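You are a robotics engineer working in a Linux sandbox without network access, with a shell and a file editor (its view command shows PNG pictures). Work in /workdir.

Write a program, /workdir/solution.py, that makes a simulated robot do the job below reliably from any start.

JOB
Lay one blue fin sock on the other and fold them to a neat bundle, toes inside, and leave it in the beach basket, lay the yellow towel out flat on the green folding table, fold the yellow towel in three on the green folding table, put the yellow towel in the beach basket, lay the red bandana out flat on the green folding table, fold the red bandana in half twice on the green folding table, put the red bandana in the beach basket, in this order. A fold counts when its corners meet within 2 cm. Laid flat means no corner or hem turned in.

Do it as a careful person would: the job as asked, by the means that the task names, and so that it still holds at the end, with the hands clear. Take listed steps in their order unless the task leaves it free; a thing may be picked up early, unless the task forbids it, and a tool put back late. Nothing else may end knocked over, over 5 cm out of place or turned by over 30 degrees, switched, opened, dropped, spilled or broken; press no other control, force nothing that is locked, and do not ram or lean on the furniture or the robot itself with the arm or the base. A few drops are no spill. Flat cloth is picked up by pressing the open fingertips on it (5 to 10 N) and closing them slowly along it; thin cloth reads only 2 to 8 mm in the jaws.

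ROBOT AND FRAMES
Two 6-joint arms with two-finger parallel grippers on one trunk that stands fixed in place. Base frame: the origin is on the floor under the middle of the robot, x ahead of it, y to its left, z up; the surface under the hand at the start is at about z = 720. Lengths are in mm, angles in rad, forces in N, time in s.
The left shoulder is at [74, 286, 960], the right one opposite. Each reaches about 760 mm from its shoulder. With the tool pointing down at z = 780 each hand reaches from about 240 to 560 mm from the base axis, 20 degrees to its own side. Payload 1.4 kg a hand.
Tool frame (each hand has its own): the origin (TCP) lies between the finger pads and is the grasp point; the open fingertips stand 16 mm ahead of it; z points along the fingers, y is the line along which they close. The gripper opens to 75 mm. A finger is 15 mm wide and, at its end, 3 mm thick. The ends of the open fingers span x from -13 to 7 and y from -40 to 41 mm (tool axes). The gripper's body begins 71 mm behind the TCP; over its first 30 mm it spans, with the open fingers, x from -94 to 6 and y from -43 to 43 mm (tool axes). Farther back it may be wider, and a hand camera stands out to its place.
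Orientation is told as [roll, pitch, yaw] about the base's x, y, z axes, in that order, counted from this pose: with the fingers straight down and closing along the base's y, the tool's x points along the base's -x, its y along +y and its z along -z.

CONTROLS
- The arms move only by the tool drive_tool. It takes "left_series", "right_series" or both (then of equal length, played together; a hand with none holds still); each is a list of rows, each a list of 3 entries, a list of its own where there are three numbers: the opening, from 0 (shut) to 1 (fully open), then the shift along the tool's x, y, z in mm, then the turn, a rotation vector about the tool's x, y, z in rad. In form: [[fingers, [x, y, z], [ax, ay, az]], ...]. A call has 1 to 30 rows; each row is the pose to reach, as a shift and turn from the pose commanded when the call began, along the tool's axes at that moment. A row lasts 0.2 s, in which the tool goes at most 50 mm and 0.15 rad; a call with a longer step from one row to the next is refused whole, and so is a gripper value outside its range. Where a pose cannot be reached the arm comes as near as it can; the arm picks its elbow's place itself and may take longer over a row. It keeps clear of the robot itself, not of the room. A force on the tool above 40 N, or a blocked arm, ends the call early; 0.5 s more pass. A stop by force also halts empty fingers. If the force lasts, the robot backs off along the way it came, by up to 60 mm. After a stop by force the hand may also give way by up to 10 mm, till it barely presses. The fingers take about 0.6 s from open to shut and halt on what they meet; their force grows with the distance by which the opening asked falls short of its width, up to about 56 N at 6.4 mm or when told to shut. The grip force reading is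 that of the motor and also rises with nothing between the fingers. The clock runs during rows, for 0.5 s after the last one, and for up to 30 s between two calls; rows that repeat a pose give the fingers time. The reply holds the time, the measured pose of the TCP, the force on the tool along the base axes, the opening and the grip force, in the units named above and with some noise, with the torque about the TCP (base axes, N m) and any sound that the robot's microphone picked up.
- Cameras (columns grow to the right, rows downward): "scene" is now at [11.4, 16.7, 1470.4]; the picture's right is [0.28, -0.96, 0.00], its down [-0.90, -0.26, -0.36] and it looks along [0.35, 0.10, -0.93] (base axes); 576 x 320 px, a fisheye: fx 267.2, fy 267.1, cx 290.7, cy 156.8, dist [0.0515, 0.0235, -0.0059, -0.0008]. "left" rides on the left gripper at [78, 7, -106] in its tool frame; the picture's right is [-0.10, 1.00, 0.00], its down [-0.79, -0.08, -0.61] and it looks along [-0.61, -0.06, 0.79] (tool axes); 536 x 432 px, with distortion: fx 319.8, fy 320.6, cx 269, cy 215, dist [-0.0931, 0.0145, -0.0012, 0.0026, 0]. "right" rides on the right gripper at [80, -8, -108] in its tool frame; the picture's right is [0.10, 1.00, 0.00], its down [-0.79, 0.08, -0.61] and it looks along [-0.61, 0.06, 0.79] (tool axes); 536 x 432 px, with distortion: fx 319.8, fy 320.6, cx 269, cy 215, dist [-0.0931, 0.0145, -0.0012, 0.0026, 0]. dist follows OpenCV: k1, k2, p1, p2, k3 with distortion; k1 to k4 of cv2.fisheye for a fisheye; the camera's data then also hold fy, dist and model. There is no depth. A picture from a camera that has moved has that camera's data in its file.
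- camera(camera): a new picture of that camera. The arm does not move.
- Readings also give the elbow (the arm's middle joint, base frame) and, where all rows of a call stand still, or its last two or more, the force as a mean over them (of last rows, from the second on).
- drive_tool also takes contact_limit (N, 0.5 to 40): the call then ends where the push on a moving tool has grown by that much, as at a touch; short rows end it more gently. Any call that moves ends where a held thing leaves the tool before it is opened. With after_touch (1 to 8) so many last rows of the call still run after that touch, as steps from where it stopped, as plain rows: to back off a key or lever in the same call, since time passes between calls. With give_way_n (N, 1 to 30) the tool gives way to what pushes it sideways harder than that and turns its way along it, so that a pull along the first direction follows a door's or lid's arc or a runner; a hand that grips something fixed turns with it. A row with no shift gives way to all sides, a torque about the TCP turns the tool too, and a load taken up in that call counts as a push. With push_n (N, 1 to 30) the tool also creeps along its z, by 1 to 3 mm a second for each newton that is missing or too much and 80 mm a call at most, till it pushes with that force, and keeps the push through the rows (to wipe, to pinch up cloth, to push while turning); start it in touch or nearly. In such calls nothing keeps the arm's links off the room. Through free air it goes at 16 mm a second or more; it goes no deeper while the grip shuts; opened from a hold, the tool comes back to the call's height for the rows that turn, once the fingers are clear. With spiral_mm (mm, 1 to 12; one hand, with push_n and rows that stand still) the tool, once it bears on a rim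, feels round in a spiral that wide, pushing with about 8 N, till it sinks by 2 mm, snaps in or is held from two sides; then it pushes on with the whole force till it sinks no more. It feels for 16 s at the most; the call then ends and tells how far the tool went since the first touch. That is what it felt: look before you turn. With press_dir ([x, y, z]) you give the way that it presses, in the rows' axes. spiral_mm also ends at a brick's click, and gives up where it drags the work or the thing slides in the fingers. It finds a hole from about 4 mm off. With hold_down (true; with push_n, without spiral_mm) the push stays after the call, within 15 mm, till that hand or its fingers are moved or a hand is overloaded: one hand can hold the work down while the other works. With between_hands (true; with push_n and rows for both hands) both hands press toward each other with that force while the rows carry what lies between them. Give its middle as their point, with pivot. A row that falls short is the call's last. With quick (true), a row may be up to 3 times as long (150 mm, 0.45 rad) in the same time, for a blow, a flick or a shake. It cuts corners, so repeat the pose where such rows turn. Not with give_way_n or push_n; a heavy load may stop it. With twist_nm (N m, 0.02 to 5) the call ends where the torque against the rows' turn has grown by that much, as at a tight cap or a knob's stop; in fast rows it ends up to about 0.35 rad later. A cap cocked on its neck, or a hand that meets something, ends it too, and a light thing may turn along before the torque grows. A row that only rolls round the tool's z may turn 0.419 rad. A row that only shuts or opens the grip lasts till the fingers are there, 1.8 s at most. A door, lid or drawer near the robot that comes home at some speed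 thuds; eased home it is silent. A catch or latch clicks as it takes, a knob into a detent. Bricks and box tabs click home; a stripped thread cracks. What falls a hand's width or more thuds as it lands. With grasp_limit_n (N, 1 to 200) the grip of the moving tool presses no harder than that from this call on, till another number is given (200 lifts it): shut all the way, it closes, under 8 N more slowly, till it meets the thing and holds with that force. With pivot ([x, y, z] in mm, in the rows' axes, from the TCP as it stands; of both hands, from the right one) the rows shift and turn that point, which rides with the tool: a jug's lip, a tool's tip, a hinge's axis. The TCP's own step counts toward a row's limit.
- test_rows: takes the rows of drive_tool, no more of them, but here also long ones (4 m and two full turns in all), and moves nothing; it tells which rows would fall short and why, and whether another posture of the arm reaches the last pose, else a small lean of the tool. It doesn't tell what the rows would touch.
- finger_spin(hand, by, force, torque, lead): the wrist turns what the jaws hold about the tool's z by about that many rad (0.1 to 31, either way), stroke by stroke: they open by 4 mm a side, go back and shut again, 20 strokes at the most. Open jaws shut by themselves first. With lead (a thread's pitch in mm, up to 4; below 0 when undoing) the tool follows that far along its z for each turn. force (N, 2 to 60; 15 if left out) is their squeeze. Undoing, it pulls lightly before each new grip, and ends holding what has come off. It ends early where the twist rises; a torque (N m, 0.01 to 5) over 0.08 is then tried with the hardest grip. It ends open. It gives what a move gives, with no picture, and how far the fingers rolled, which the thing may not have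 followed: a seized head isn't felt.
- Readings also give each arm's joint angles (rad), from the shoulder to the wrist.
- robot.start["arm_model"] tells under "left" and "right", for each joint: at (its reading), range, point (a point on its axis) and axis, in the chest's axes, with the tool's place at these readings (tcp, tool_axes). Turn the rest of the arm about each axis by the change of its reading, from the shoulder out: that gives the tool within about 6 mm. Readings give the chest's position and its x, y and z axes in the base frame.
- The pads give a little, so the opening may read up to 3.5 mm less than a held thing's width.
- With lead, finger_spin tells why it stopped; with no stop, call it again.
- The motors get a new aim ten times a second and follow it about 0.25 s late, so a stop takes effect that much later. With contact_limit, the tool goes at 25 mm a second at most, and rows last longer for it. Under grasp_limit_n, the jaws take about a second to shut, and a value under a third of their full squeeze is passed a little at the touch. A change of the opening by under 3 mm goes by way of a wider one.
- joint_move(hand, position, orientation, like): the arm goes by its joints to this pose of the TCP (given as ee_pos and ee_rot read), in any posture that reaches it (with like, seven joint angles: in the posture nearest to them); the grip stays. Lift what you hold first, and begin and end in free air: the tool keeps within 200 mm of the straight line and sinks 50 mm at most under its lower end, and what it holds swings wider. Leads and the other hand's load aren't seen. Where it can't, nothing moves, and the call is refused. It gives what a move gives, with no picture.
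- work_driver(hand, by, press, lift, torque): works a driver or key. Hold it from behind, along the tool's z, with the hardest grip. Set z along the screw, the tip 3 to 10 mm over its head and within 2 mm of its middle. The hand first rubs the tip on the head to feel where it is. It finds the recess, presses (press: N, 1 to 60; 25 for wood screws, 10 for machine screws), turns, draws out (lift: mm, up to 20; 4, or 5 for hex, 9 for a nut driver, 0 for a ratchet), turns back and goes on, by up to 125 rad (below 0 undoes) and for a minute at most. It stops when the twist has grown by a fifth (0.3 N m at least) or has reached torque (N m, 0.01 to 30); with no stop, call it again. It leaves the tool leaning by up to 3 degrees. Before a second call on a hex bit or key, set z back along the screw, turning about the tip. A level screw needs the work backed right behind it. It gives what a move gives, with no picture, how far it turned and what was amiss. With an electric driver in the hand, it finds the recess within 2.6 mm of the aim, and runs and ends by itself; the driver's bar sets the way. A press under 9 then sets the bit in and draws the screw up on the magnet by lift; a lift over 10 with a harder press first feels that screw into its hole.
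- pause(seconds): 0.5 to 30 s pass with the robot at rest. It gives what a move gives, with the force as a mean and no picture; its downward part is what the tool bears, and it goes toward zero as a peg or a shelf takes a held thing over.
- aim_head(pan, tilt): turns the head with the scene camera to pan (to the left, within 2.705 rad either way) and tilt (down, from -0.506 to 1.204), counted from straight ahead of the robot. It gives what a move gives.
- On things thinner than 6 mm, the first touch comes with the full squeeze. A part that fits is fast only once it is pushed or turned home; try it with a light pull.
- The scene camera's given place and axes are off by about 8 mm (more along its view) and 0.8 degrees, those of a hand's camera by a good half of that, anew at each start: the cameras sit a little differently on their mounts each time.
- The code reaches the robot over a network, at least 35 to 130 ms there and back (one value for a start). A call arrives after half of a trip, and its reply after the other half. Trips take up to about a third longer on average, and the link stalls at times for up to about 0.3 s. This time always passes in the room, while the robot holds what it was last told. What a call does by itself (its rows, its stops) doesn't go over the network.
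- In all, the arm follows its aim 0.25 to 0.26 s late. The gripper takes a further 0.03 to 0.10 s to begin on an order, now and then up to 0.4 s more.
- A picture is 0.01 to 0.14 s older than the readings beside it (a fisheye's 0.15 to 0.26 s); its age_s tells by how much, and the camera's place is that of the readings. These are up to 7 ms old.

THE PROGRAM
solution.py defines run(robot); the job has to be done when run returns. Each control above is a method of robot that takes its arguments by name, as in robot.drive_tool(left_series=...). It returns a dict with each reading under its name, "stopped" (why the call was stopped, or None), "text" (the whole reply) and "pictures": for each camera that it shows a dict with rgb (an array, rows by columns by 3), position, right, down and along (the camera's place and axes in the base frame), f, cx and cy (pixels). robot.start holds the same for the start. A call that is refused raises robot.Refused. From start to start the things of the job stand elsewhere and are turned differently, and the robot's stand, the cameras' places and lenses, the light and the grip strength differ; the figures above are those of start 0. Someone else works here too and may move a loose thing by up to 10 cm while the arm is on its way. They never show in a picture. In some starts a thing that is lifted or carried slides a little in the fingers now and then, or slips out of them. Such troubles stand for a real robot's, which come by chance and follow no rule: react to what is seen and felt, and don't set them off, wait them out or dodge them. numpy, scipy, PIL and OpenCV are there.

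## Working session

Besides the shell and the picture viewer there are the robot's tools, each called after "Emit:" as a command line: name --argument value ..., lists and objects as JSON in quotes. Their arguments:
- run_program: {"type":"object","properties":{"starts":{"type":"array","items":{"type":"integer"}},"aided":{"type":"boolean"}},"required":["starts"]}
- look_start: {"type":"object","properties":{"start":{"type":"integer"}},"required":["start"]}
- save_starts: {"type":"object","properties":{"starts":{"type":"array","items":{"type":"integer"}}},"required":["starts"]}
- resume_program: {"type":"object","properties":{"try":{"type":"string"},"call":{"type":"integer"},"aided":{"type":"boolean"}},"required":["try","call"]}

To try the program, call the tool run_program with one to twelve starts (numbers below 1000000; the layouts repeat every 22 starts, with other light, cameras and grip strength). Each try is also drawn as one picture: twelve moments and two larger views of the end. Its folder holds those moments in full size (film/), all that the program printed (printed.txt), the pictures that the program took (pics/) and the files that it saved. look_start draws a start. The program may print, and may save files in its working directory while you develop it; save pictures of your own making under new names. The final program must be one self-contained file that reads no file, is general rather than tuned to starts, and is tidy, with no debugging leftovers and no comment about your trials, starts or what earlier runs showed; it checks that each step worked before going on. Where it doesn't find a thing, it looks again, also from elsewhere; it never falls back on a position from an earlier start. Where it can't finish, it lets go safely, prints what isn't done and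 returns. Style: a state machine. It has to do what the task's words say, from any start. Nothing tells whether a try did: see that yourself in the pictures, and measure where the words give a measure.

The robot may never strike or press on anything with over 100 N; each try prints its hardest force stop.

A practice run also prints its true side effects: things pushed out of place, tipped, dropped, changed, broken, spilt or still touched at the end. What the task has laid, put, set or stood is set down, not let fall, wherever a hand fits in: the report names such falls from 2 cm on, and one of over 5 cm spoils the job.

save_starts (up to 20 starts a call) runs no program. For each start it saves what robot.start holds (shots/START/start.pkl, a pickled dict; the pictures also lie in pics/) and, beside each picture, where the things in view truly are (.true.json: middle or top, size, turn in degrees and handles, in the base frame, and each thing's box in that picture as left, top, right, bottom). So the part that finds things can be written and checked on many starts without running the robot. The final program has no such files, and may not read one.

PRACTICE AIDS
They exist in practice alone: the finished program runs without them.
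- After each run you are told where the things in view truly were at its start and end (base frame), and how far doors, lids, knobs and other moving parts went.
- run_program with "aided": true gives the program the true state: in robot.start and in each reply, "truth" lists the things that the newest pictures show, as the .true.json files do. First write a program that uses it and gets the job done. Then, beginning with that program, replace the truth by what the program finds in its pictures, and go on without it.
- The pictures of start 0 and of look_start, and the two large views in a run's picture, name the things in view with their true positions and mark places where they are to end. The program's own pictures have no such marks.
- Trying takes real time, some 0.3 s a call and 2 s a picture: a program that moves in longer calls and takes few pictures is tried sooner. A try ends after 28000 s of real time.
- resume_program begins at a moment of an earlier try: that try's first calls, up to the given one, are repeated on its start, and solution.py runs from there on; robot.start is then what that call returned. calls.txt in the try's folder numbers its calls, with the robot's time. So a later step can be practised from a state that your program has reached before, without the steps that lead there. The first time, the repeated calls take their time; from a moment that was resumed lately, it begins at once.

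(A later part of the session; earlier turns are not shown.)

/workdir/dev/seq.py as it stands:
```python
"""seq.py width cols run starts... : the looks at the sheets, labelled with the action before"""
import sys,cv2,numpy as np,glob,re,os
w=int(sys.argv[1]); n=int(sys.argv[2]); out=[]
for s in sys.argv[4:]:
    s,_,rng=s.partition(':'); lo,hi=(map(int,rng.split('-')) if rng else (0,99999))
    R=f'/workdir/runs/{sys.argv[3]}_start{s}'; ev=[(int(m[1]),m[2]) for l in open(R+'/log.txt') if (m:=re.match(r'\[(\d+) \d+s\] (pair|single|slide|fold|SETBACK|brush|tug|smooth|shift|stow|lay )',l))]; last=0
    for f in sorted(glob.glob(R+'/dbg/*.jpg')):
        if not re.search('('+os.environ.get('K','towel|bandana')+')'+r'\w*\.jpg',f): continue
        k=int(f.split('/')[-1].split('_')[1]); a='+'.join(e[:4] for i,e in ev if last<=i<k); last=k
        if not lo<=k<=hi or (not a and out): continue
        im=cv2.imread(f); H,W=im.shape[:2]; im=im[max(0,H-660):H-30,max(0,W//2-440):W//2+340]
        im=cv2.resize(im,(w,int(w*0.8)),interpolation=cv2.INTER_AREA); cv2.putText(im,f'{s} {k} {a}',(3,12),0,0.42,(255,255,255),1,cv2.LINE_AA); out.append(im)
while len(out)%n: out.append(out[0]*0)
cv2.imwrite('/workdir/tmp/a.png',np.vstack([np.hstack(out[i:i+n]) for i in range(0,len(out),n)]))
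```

View /workdir/tmp/a.png

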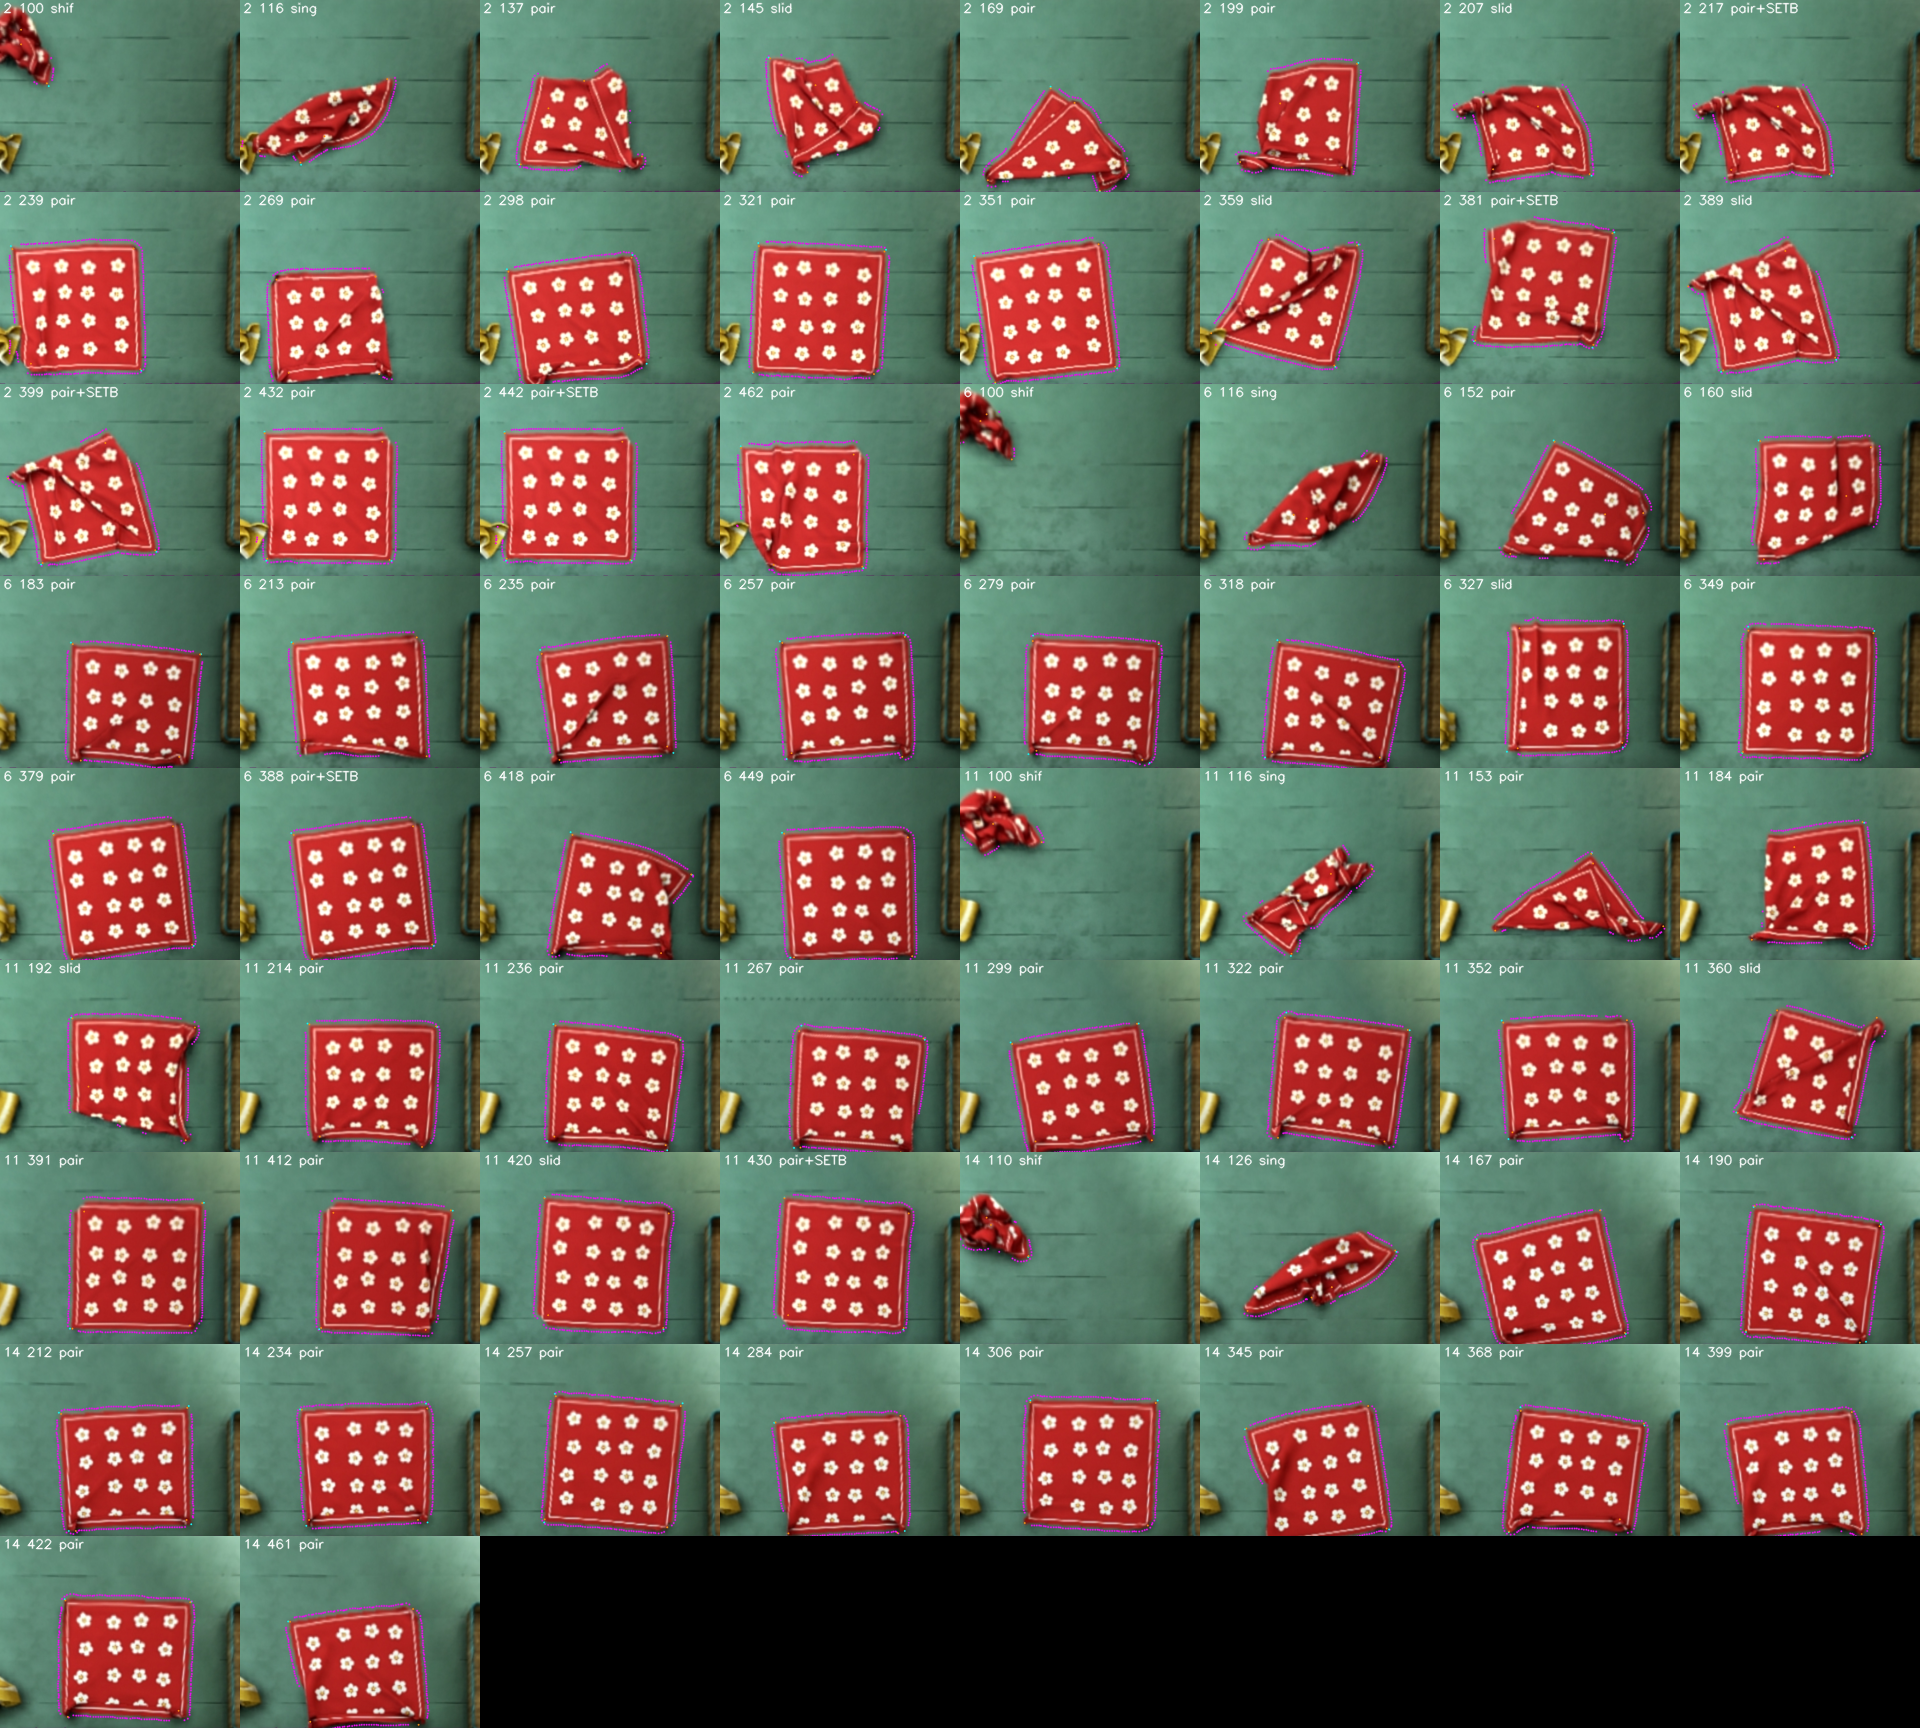

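```bash
cd /workdir; for s in 2 6 11 14 0 20; do echo "== $s"; awk '/away DONE|check the towel in the basket DONE/{f=1} f' runs/057_start$s/log.txt | grep -E "FLAT|taut| lay \[" | sed 's/\[[0-9.]*, [0-9., ]*\] T open/T/' | W=170 dev/lg | sed -E 's/ [0-9]+s\]/]/; s/\.[0-9][0-9] / /g' | tail -n 26; done | head -130
```

```text
== 2
[180] taut 344 [2.4 #2:8 1.8 #3:20] length 388 382 flip [0 1]
[185] lay [0 0.11]
[190] lay [0 0 0.02]
[230] taut 291 [2.4 #3:25 1.9 #0:13] length 440 387 flip [0 0]
[239] FLAT [0 -5 -8 -9] [5 12 -3 29] 10 T 0 top 17 sides [355 398 394 381] z [10 11 13 1] in [7 24 6 52]
[250] taut 375 [2.1 #2:25 2.1 #1:19] length 432 359 flip [1 1]
[255] lay [0.76]
[260] lay [0.05]
[280] taut 310 [1.7 #3:45 2.7 #0:50] length 424 386 flip [1 1]
[298] FLAT [-42 1 -46 -10] [13 8 1 3] 0 T 0 top 27 sides [361 320 403 401] z [3 11 12 1]
[310] taut 375 [1.7 #2:30 2.6 #1:13] length 424 381 flip [1 1]
[315] lay [0 0.74]
[321] FLAT [-5 1 1 -6] [14 3 0 1] 0 T 0 top 12 sides [409 403 392 413] z [1 6 1 11] in [15 7 7 4]
[332] taut 386 [2.3 #3:26 1.6 #0:7] length 456 394 flip [1 1]
[337] lay [0.71]
[342] lay [0.71]
[351] FLAT [3 4 -9 -3] [4 12 -0 3] 0 T 0 top 14 sides [393 405 403 415] z [1 12 5 1] in [7 19 1 15]
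[371] taut 330 [1.8 #2:69 2.4 #3:12] length 396 406 flip [0 0]
[381] FLAT [-10 -14 -17 -30] [30 3 18 -4] 39 T 0 top 35 sides [371 384 339 384] z [1 1 7 1]
[413] taut 354 [2.4 #3:44 1.7 #0:17] length 456 397 flip [0 0]
[418] lay [0.2 0.75]
[423] lay [0 0.66]
[432] FLAT [4 2 -4 1] [5 19 -2 6] 6 T 0 top 14 sides [399 389 382 412] z [3 1 6 1] in [8 48 2 11]
[442] FLAT [3 2 -4 6] [4 19 -1 8] 7 T 0 top 15 sides [402 389 382 411] z [3 1 6 1] in [7 48 2 13]
[453] taut 264 [1.7 #3:95 1.5 #0:6] length 472 404 flip [0 0]
[462] FLAT [-12 -14 -32 -11] [5 18 -1 64] 54 T 0 top 25 sides [287 369 367 399] z [1 1 5 1]
== 6
[246] taut 374 [2.2 #1:19 1.6 #0:19] length 460 377 flip [1 1]
[251] lay [0 0.72]
[257] FLAT [-40 2 -33 -9] [-5 9 4 3] 1 T 0 top 24 sides [394 360 363 400] z [5 20 13 1] in [38 9 11 23]
[268] taut 373 [1.9 #2:22 2.2 #3:13] length 428 378 flip [1 1]
[273] lay [0 0.67]
[279] FLAT [-36 2 -40 -9] [2 4 7 1] 0 T 0 top 32 sides [385 409 360 346] z [1 12 30 16] in [30 2 16 31]
[290] taut 376 [2.5 #1:18 2.1 #0:13] length 436 386 flip [1 1]
[295] lay [0 0.47]
[300] lay [0 0.6]
[318] FLAT [-49 -0 -36 -24] [11 12 0 5] 10 T 0 top 35 sides [305 349 362 396] z [35 21 11 1]
[327] FLAT [-3 -51 6 -42] [12 4 0 3] 0 T 0 top 15 sides [339 394 338 382] z [9 14 14 1]
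[338] taut 347 [1.9 #0:17 2.5 #3:4] length 416 373 flip [0 0]
[343] lay [0 0.62]
[349] FLAT [-2 -0 1 -3] [12 3 10 2] 0 T 0 top 12 sides [391 398 406 388] z [7 7 12 1] in [28 6 16 7]
[360] taut 375 [1.9 #1:22 1.7 #2:16] length 424 385 flip [1 1]
[365] lay [0.78]
[370] lay [0.77]
[379] FLAT [-4 1 -3 -6] [-1 15 4 4] 0 T 0 top 14 sides [390 413 393 392] z [1 3 1 12] in [5 32 7 14]
[388] FLAT [-4 0 -3 -6] [-1 15 4 4] 0 T 0 top 14 sides [390 413 393 392] z [1 3 1 12] in [5 31 7 14]
[399] taut 382 [1.7 #0:7 1.9 #3:34] length 508 379 flip [1 1]
[404] lay [0.72]
[409] lay [0 0.06]
[430] taut 370 [1.8 #1:8 2.1 #2:19] length 468 393 flip [1 1]
[435] lay [0.76]
[440] lay [0.7]
[449] FLAT [-6 1 -4 -10] [0 13 4 8] 0 T 0 top 17 sides [402 407 384 389] z [1 11 4 17] in [7 27 6 17]
== 11
[208] lay [0 0.68]
[214] FLAT [-28 -2 -42 -21] [6 9 1 2] 6 T 0 top 23 sides [412 399 334 368] z [1 18 21 1]
[225] taut 381 [1.6 #3:11 2.0 #0:12] length 460 379 flip [1 1]
[230] lay [0 0.69]
[236] FLAT [-47 0 -34 -20] [1 10 3 4] 4 T 0 top 34 sides [362 350 407 365] z [34 8 6 25]
[247] taut 367 [2.0 #2:26 2.2 #1:25] length 436 376 flip [1 1]
[252] lay [0 0.56]
[267] FLAT [-41 1 -39 -28] [-1 7 7 -0] 3 T 0 top 35 sides [404 380 326 382] z [1 26 29 1]
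[279] taut 372 [1.9 #3:11 1.8 #0:9] length 456 378 flip [1 1]
[284] lay [0 0.61]
[299] FLAT [-45 1 -52 -12] [-6 -1 1 4] 0 T 0 top 30 sides [377 384 410 329] z [27 10 8 5]
[311] taut 376 [1.9 #2:21 2.7 #1:15] length 456 380 flip [1 1]
[316] lay [0 0.54]
[322] FLAT [-36 0 -40 -17] [2 -0 8 -11] 1 T 0 top 26 sides [402 373 346 394] z [7 26 12 1]
[333] taut 370 [2.4 #3:11 1.6 #0:4] length 448 386 flip [1 1]
[338] lay [0 0.6]
[343] lay [0 0.65]
[352] FLAT [-47 2 -33 -17] [-9 10 3 4] 1 T 0 top 30 sides [356 389 403 362] z [11 8 1 26]
[372] taut 370 [2.0 #2:17 2.2 #3:11] length 392 389 flip [0 0]
[377] lay [0.8]
[382] lay [0.79]
[391] FLAT [0 1 4 -3] [13 -0 25 -0] 0 T 1 top 17 sides [404 384 385 383] z [3 1 10 16] in [31 0 51 3]
[403] taut 311 [2.1 #2:16 2.1 #3:57] length 428 390 flip [0 0]
[412] FLAT [-7 -3 3 -9] [32 0 25 4] 35 T 0 top 24 sides [401 383 381 339] z [1 1 8 1] in [60 4 49 9]
[420] FLAT [-11 -2 2 -4] [5 9 2 23] 2 T 0 top 19 sides [407 384 376 376] z [2 1 7 19] in [10 20 3 51]
[430] FLAT [-11 -2 4 -4] [5 9 2 24] 3 T 0 top 19 sides [407 384 377 377] z [2 1 6 19] in [9 20 3 51]
== 14
[273] lay [0 0.83]
[278] lay [0 0.8]
[284] FLAT [-42 0 -45 -25] [0 11 2 1] 7 T 0 top 31 sides [406 366 354 385] z [1 25 24 10]
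[295] taut 383 [1.6 #0:27 2.9 #3:17] length 424 380 flip [1 1]
[300] lay [0.6 0.6]
[306] FLAT [-3 -0 -12 -9] [13 -4 6 -6] 0 T 0 top 16 sides [399 396 409 404] z [5 1 12 7] in [16 2 11 5]
[317] taut 378 [2.2 #1:13 2.1 #2:25] length 484 384 flip [1 1]
[322] lay [0 0.77]
[327] lay [0 0.87]
[345] FLAT [-7 -5 -16 -26] [2 12 2 20] 26 T 0 top 31 sides [403 375 389 405] z [2 17 1 10] in [9 12 6 21]
[357] taut 380 [1.8 #0:19 1.7 #3:31] length 436 373 flip [1 1]
[362] lay [0 0.65]
[368] FLAT [-18 -3 -23 -8] [37 3 8 -3] 36 T 0 top 26 sides [362 398 401 323] z [9 3 9 24]
[379] taut 370 [2.4 #1:17 1.8 #2:22] length 468 384 flip [1 1]
[384] lay [0 0.88]
[399] FLAT [-26 -0 -12 -22] [-4 13 4 22] 21 T 0 top 32 sides [405 386 361 401] z [1 24 1 8]
[411] taut 375 [1.7 #0:9 2.5 #3:14] length 412 370 flip [1 1]
[416] lay [0 0.7]
[422] FLAT [-36 -3 -42 -9] [3 5 4 -0] 0 T 0 top 30 sides [361 381 406 358] z [28 2 1 15] in [35 3 9 25]
[433] taut 371 [1.7 #1:19 2.2 #2:30] length 512 386 flip [1 1]
[438] lay [0.87]
[443] lay [0.88]
[461] FLAT [-42 0 -39 -3] [-4 14 2 38] 34 T 0 top 33 sides [403 334 352 380] z [6 31 29 8]
[474] taut 352 [1.8 #0:22 2.1 #3:28] length 408 390 flip [1 1]
[479] lay [0.81]
[484] lay [0 0.7]
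== 0
[380] taut 455 [1.7 #3:142 2.1 #1:16] length 304 315 flip [0 0]
[409] taut 389 [1.7 #2:14 2.4 #1:12] length 436 399 flip [1 1]
[414] lay [0 0.72]
[420] FLAT [-1 2 -2 -4] [9 6 2 -0] 0 T 0 top 12 sides [415 401 391 415] z [1 12 2 1] in [16 9 8 11]
== 20
[141] taut 390 [2.2 #3:7 2.0 #2:129] length 332 341 flip [0 0]
[179] taut 395 [1.6 #0:22 2.1 #3:6] length 400 394 flip [0 0]
[184] lay [0.5 0.58]
[189] lay [0 0.59]
[198] FLAT [-3 -2 -4 -4] [9 1 3 -1] 0 T 0 top 12 sides [399 413 411 402] z [9 4 10 1] in [14 7 4 4]
```

```bash
cd /workdir; K=towel python3 dev/seq.py 200 10 057 0 1 3 4 7 10
```

```text
(no output)
```

View /workdir/tmp/a.png

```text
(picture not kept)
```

```bash
cd /workdir; for s in 0 1 3 4 7 10 20; do echo "== $s"; grep -E "QUAD|\] IN |\] slide|\] fold" runs/057_start$s/log.txt | awk '/QUAD/{f=1} f' | W=200 dev/lg | sed -E 's/ [0-9]+s\]/]/' | head -17; done
```

```text
== 0
[257] QUAD 0 [448 -30] 1.55 [494 291 491 293] [1 1 -4 2] 5.10 T [[-494 7 7] [-487 300 12] [-5 302 3] [3 10 3]] top 12
[257] slide [448.29 -29.77] [513.85 4.65] -1.55 1.00 1.00 [[388 118 666 53] [452 -178 366 12]]
[266] QUAD 0 [512 18] 0.05 [492 271 490 281] [2 36 -1 0] 42.27 T [[-489 -3 7] [-492 288 12] [-10 278 3] [1 57 3]] top 28
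[266] fold 0 0.10
[284] QUAD 0 [594 25] -0.02 [329 288 326 286] [4 46 -1 2] 51.50 T [[-174 39 22] [-185 281 15] [-21 298 3] [-1 70 3]] top 30
[286] QUAD 1 [594 25] 3.12 [326 286 329 288] [-0 2 4 47] 51.57 T [[-161 253 22] [-150 12 15] [-314 -5 3] [-334 223 3]] top 30
[286] slide [593.52 25.2 ] [410.1 -1.44] 0.02 1.00 1.00 [[470 77 285 48] [478 -91 297 -120]]
[295] QUAD 1 [439 1] -3.06 [332 285 335 276] [-0 1 -0 1] 0.21 T [[-148 272 22] [-152 14 15] [-322 -6 3] [-329 277 3]] top 24
[295] fold 1 0.53
[312] QUAD 1 [347 -4] -3.08 [172 299 172 298] [1 2 -4 1] 0.67 T [[-121 287 27] [-149 12 10] [-7 1 25] [-17 282 20]] top 32
[314] slide [346.5 -3.9] [520 -19.76] 0.07 1.00 1.00 [[375 72 543 58] [399 -112 579 -124]]
[341] IN 1.00 43188.00 [298 146 320 141] T [[129 -45 16] [-137 70 13] [-154 -33 13] [81 -126 42]] top 65
[389] slide [435.49 -13.55] [500.6 24 ] 1.15 1.00 1.00 [[479 86 422 99] [431 -154 631 -27]]
[422] QUAD 0 [446 -44] -0.11 [414 418 414 411] [9 5 3 -0] 0.20 T [[-8 4 1] [-409 15 12] [-422 406 2] [-7 419 1]] top 12
[422] slide [446.08 -43.92] [474.78 8.78] 0.11 1.00 1.00 [[514 120 523 180] [562 -40 589 26]]
[430] QUAD 0 [485 -5] 0.05 [416 414 409 404] [10 5 2 -0] 0.25 T [[-10 4 1] [-410 18 12] [-425 404 1] [-13 418 1]] top 12
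[430] fold 0 0.38
== 1
[195] QUAD 0 [445 62] -1.56 [494 292 509 296] [1 -0 3 -9] 6.76 T [[-496 -6 7] [-495 287 3] [1 283 3] [-11 -8 14]] top 14
[195] slide [444.74 62.03] [511.97 -7.17] 1.56 1.00 1.00 [[441 266 309 -28] [385 -86 665 -54]]
[203] QUAD 0 [515 -11] -0.03 [487 287 499 286] [-0 -5 4 2] 4.31 T [[-487 -5 8] [-496 281 3] [0 285 3] [-19 -6 15]] top 17
[203] fold 0 0.05
[221] QUAD 0 [595 -15] -0.04 [331 287 318 296] [4 -6 3 1] 1.25 T [[-178 15 14] [-169 273 21] [-9 287 3] [-16 -4 14]] top 25
[223] QUAD 1 [595 -15] 3.10 [319 297 331 288] [3 1 4 -6] 1.46 T [[-141 275 14] [-149 16 21] [-309 2 3] [-303 294 14]] top 25
[223] slide [594.99 -14.77] [410.04 0.84] 0.04 1.00 1.00 [[487 101 297 112] [463 -67 281 -57]]
[232] QUAD 1 [424 11] -3.09 [324 297 336 290] [4 2 -0 -4] 1.15 T [[-142 284 12] [-154 17 21] [-317 2 3] [-317 293 13]] top 23
[232] fold 1 0.53
[250] QUAD 1 [335 -13] 3.12 [168 304 174 304] [0 2 3 0] 0.00 T [[-145 287 10] [-123 16 20] [-2 6 22] [-5 298 20]] top 31
[252] slide [334.61 -12.75] [488.5 63 ] -0.50 1.00 1.00 [[379 103 585 140] [387 -65 507 -8]]
[283] IN 1.00 37732.00 [286 139 287 136] T [[-138 -67 13] [122 29 22] [90 131 42] [-150 61 12]] top 65
[340] slide [417.1 117.11] [430.49 65.57] -1.60 1.00 1.00 [[365 313 631 93] [453 33 343 40]]
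[382] slide [457.74 97.96] [444.74 71.76] 1.56 1.00 1.00 [[566 142 392 176] [286 30 526 -94]]
[390] slide [427.22 80.16] [466.11 40.49] -1.17 1.00 1.00 [[479 204 600 31] [431 -84 312 -16]]
[398] slide [442.06 46.71] [457.36 37.4 ] -0.46 1.00 1.00 [[510 211 594 150] [438 -61 403 -56]]
== 3
[248] QUAD 0 [442 -23] -1.53 [490 288 493 296] [1 -4 1 1] 4.48 T [[-497 292 3] [-491 -3 13] [-10 -7 6] [-1 285 3]] top 13
[248] slide [442.23 -23.34] [514.37 3.48] 1.53 1.00 1.00 [[438 125 367 -7] [382 -171 665 -50]]
[257] QUAD 0 [493 -17] -0.09 [485 267 483 280] [1 5 57 2] 65.20 T [[-472 273 3] [-478 -16 13] [-16 -6 5] [13 180 3]] top 37
[257] fold 0 0.00
[275] QUAD 0 [578 -24] -0.09 [324 273 322 285] [1 -1 49 7] 57.22 T [[-165 262 10] [-167 8 9] [-5 -3 6] [9 204 3]] top 35
[277] QUAD 1 [578 -24] 3.05 [324 285 324 273] [50 7 1 -1] 57.13 T [[-154 8 10] [-152 261 9] [-313 272 6] [-328 66 3]] top 35
[277] slide [578.07 -24.37] [410.12 1.52] 0.09 1.00 1.00 [[478 92 299 107] [454 -76 292 -63]]
[286] QUAD 1 [445 -4] 3.08 [334 292 334 275] [2 4 -0 -1] 6.20 T [[-145 -6 11] [-157 270 9] [-331 295 6] [-334 13 3]] top 23
[286] fold 1 0.53
[304] QUAD 1 [347 -14] 3.09 [167 311 165 313] [10 -4 -1 -0] 2.05 T [[-133 -7 9] [-148 286 9] [3 307 17] [-13 18 28]] top 28
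[306] slide [346.78 -14.13] [511.5 -21 ] -0.43 1.00 1.00 [[391 94 598 57] [375 -74 511 -87]]
[334] IN 1.00 41228.00 [293 169 302 178] T [[162 26 18] [-98 -84 13] [-56 52 8] [102 128 33]] top 70
== 4
[221] QUAD 0 [440 17] -1.55 [495 295 498 292] [-0 -1 3 -1] 3.47 T [[-1 0 9] [2 293 3] [-496 291 7] [-486 0 3]] top 9
[221] slide [439.96 16.96] [514.68 -2.52] 1.55 1.00 1.00 [[444 165 367 -9] [380 -131 667 -51]]
[230] QUAD 0 [511 -9] -0.05 [478 271 497 285] [1 8 3 -0] 19.84 T [[-25 -12 7] [9 265 3] [-484 281 9] [-467 -10 3]] top 28
[230] fold 0 0.00
[248] QUAD 0 [593 -12] -0.06 [313 277 333 289] [0 4 2 -1] 16.34 T [[-21 -11 8] [4 273 3] [-170 264 16] [-169 20 23]] top 23
[250] QUAD 1 [593 -12] 3.08 [334 290 313 276] [3 -1 0 5] 16.12 T [[-308 299 8] [-333 15 3] [-159 23 16] [-160 267 23]] top 23
[250] slide [592.51 -11.82] [410.02 0.68] 0.06 1.00 1.00 [[469 72 281 77] [517 -88 339 -80]]
[259] QUAD 1 [434 -4] -3.13 [335 287 331 282] [3 -4 -3 -3] 3.70 T [[-337 291 8] [-334 7 3] [-151 14 12] [-151 270 23]] top 23
[259] fold 1 0.53
[277] QUAD 1 [337 6] -3.09 [170 301 165 301] [1 -3 0 0] 0.08 T [[-4 299 24] [-11 10 26] [-146 13 9] [-107 285 23]] top 32
[279] slide [336.82 5.76] [520 7.35] -0.14 1.00 1.00 [[381 106 578 100] [373 -70 545 -73]]
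[307] IN 1.00 35988.00 [270 155 279 160] T [[-45 40 7] [65 121 34] [112 10 13] [-129 -41 9]] top 52
[351] slide [428.34 63.59] [465.33 39.88] 1.23 1.00 1.00 [[504 140 412 133] [304 -124 614 -130]]
== 7
[163] QUAD 0 [447 -1] -1.57 [494 294 498 285] [-0 -3 1 1] 0.65 T [[-4 -3 4] [-7 290 9] [-503 285 6] [-486 -6 6]] top 11
[163] slide [447 -0.89] [515 0.15] 1.57 1.00 1.00 [[443 211 304 -23] [371 -77 598 -69]]
[172] QUAD 0 [484 -27] -0.18 [489 297 479 285] [32 55 36 5] 57.25 T [[-115 -16 3] [-5 241 9] [-490 268 7] [-430 -16 6]] top 38
[172] fold 0 0.38
[190] QUAD 0 [561 -46] -0.32 [301 273 320 302] [37 24 2 7] 61.31 T [[-53 -6 3] [16 269 9] [-150 265 12] [-131 -13 7]] top 38
[380] slide [446.74 -15.25] [446.76 2.52] -1.53 1.00 1.00 [[267 61 532 178] [571 -67 388 -119]]
== 10
[241] QUAD 0 [430 -13] 1.56 [494 292 492 293] [1 2 -0 -1] 3.23 T [[-493 294 3] [-492 0 4] [4 2 4] [-9 299 3]] top 9
[241] slide [430.15 -13.04] [514.85 1.72] -1.56 1.00 1.00 [[354 63 597 71] [426 -217 312 23]]
[250] QUAD 0 [486 31] 0.21 [482 255 475 269] [2 40 51 -0] 46.10 T [[-464 281 3] [-482 8 4] [8 63 4] [-152 284 3]] top 37
[274] slide [467.26 -7.65] [444.29 -2.6 ] -1.53 1.00 1.00 [[327 52 512 134] [623 -124 320 -152]]
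[309] QUAD 0 [441 8] -1.54 [488 290 494 290] [0 -2 2 1] 4.64 T [[-494 288 3] [-484 -5 10] [-4 -4 9] [2 288 3]] top 10
[309] slide [440.64 7.66] [514.93 -1.18] 1.54 1.00 1.00 [[437 212 312 -18] [381 -140 666 -52]]
[317] QUAD 0 [507 -15] -0.04 [463 263 494 283] [3 6 4 3] 25.09 T [[-474 276 3] [-451 -12 10] [-26 -10 9] [20 260 3]] top 31
[341] slide [470.94 -4 ] [445.86 3.67] -1.54 1.00 1.00 [[331 56 514 140] [627 -120 321 -145]]
[376] QUAD 0 [443 6] -1.56 [490 292 493 287] [-0 -1 1 1] 2.63 T [[-496 287 4] [-487 -5 4] [-4 -1 8] [-1 290 3]] top 9
[376] slide [442.61 6.47] [514.95 -1.03] 1.56 1.00 1.00 [[439 210 312 -23] [367 -70 597 -70]]
[385] QUAD 0 [485 -34] -0.17 [447 290 482 277] [4 61 45 1] 54.11 T [[-461 283 4] [-429 -2 4] [-129 0 7] [26 223 3]] top 44
[411] QUAD 0 [483 13] 0.02 [494 292 494 293] [3 1 3 1] 0.86 T [[-497 290 3] [-493 4 11] [-3 1 7] [-4 295 3]] top 11
[411] fold 0 0.21
[420] QUAD 0 [483 13] 0.02 [494 292 494 293] [3 1 3 1] 0.67 T [[-497 290 3] [-493 4 11] [-3 0 7] [-4 294 3]] top 11
[420] fold 0 0.21
[429] QUAD 0 [483 13] 0.02 [494 292 494 293] [3 1 3 1] 0.63 T [[-497 290 3] [-493 4 11] [-3 0 7] [-4 294 3]] top 11
[429] fold 0 0.21
== 20
[200] QUAD 0 [460 -20] -0.06 [413 414 412 412] [9 1 3 -1] 0.00 T [[-419 414 9] [-6 413 4] [-6 2 10] [-408 15 1]] top 12
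[200] fold 0 0.29
[218] QUAD 0 [573 -29] -0.02 [213 416 204 416] [3 11 5 2] 3.13 T [[-13 410 16] [-12 415 4] [-10 5 1] [-21 21 14]] top 17
[220] QUAD 1 [573 -29] 1.55 [416 204 416 214] [12 5 1 3] 3.52 T [[-6 13 16] [-1 12 4] [-411 10 1] [-396 21 14]] top 17
[220] slide [573.02 -28.79] [420.2 1.97] 1.59 1.00 1.00 [[569 143 250 -21] [529 -145 540 -29]]
[229] QUAD 1 [439 -2] -3.12 [418 203 417 208] [9 7 2 4] 0.00 T [[-2 6 15] [1 6 4] [-411 1 1] [-394 12 14]] top 16
[229] fold 1 0.38
[250] QUAD 1 [327 -13] 3.10 [212 206 213 207] [-2 7 2 -0] 0.00 T [[-2 4 12] [2 6 4] [-123 105 10] [-17 14 6]] top 37
[271] IN 1.00 45252.00 [209 202 205 217] T [[115 107 8] [117 109 6] [103 83 11] [104 88 8]] top 73
```

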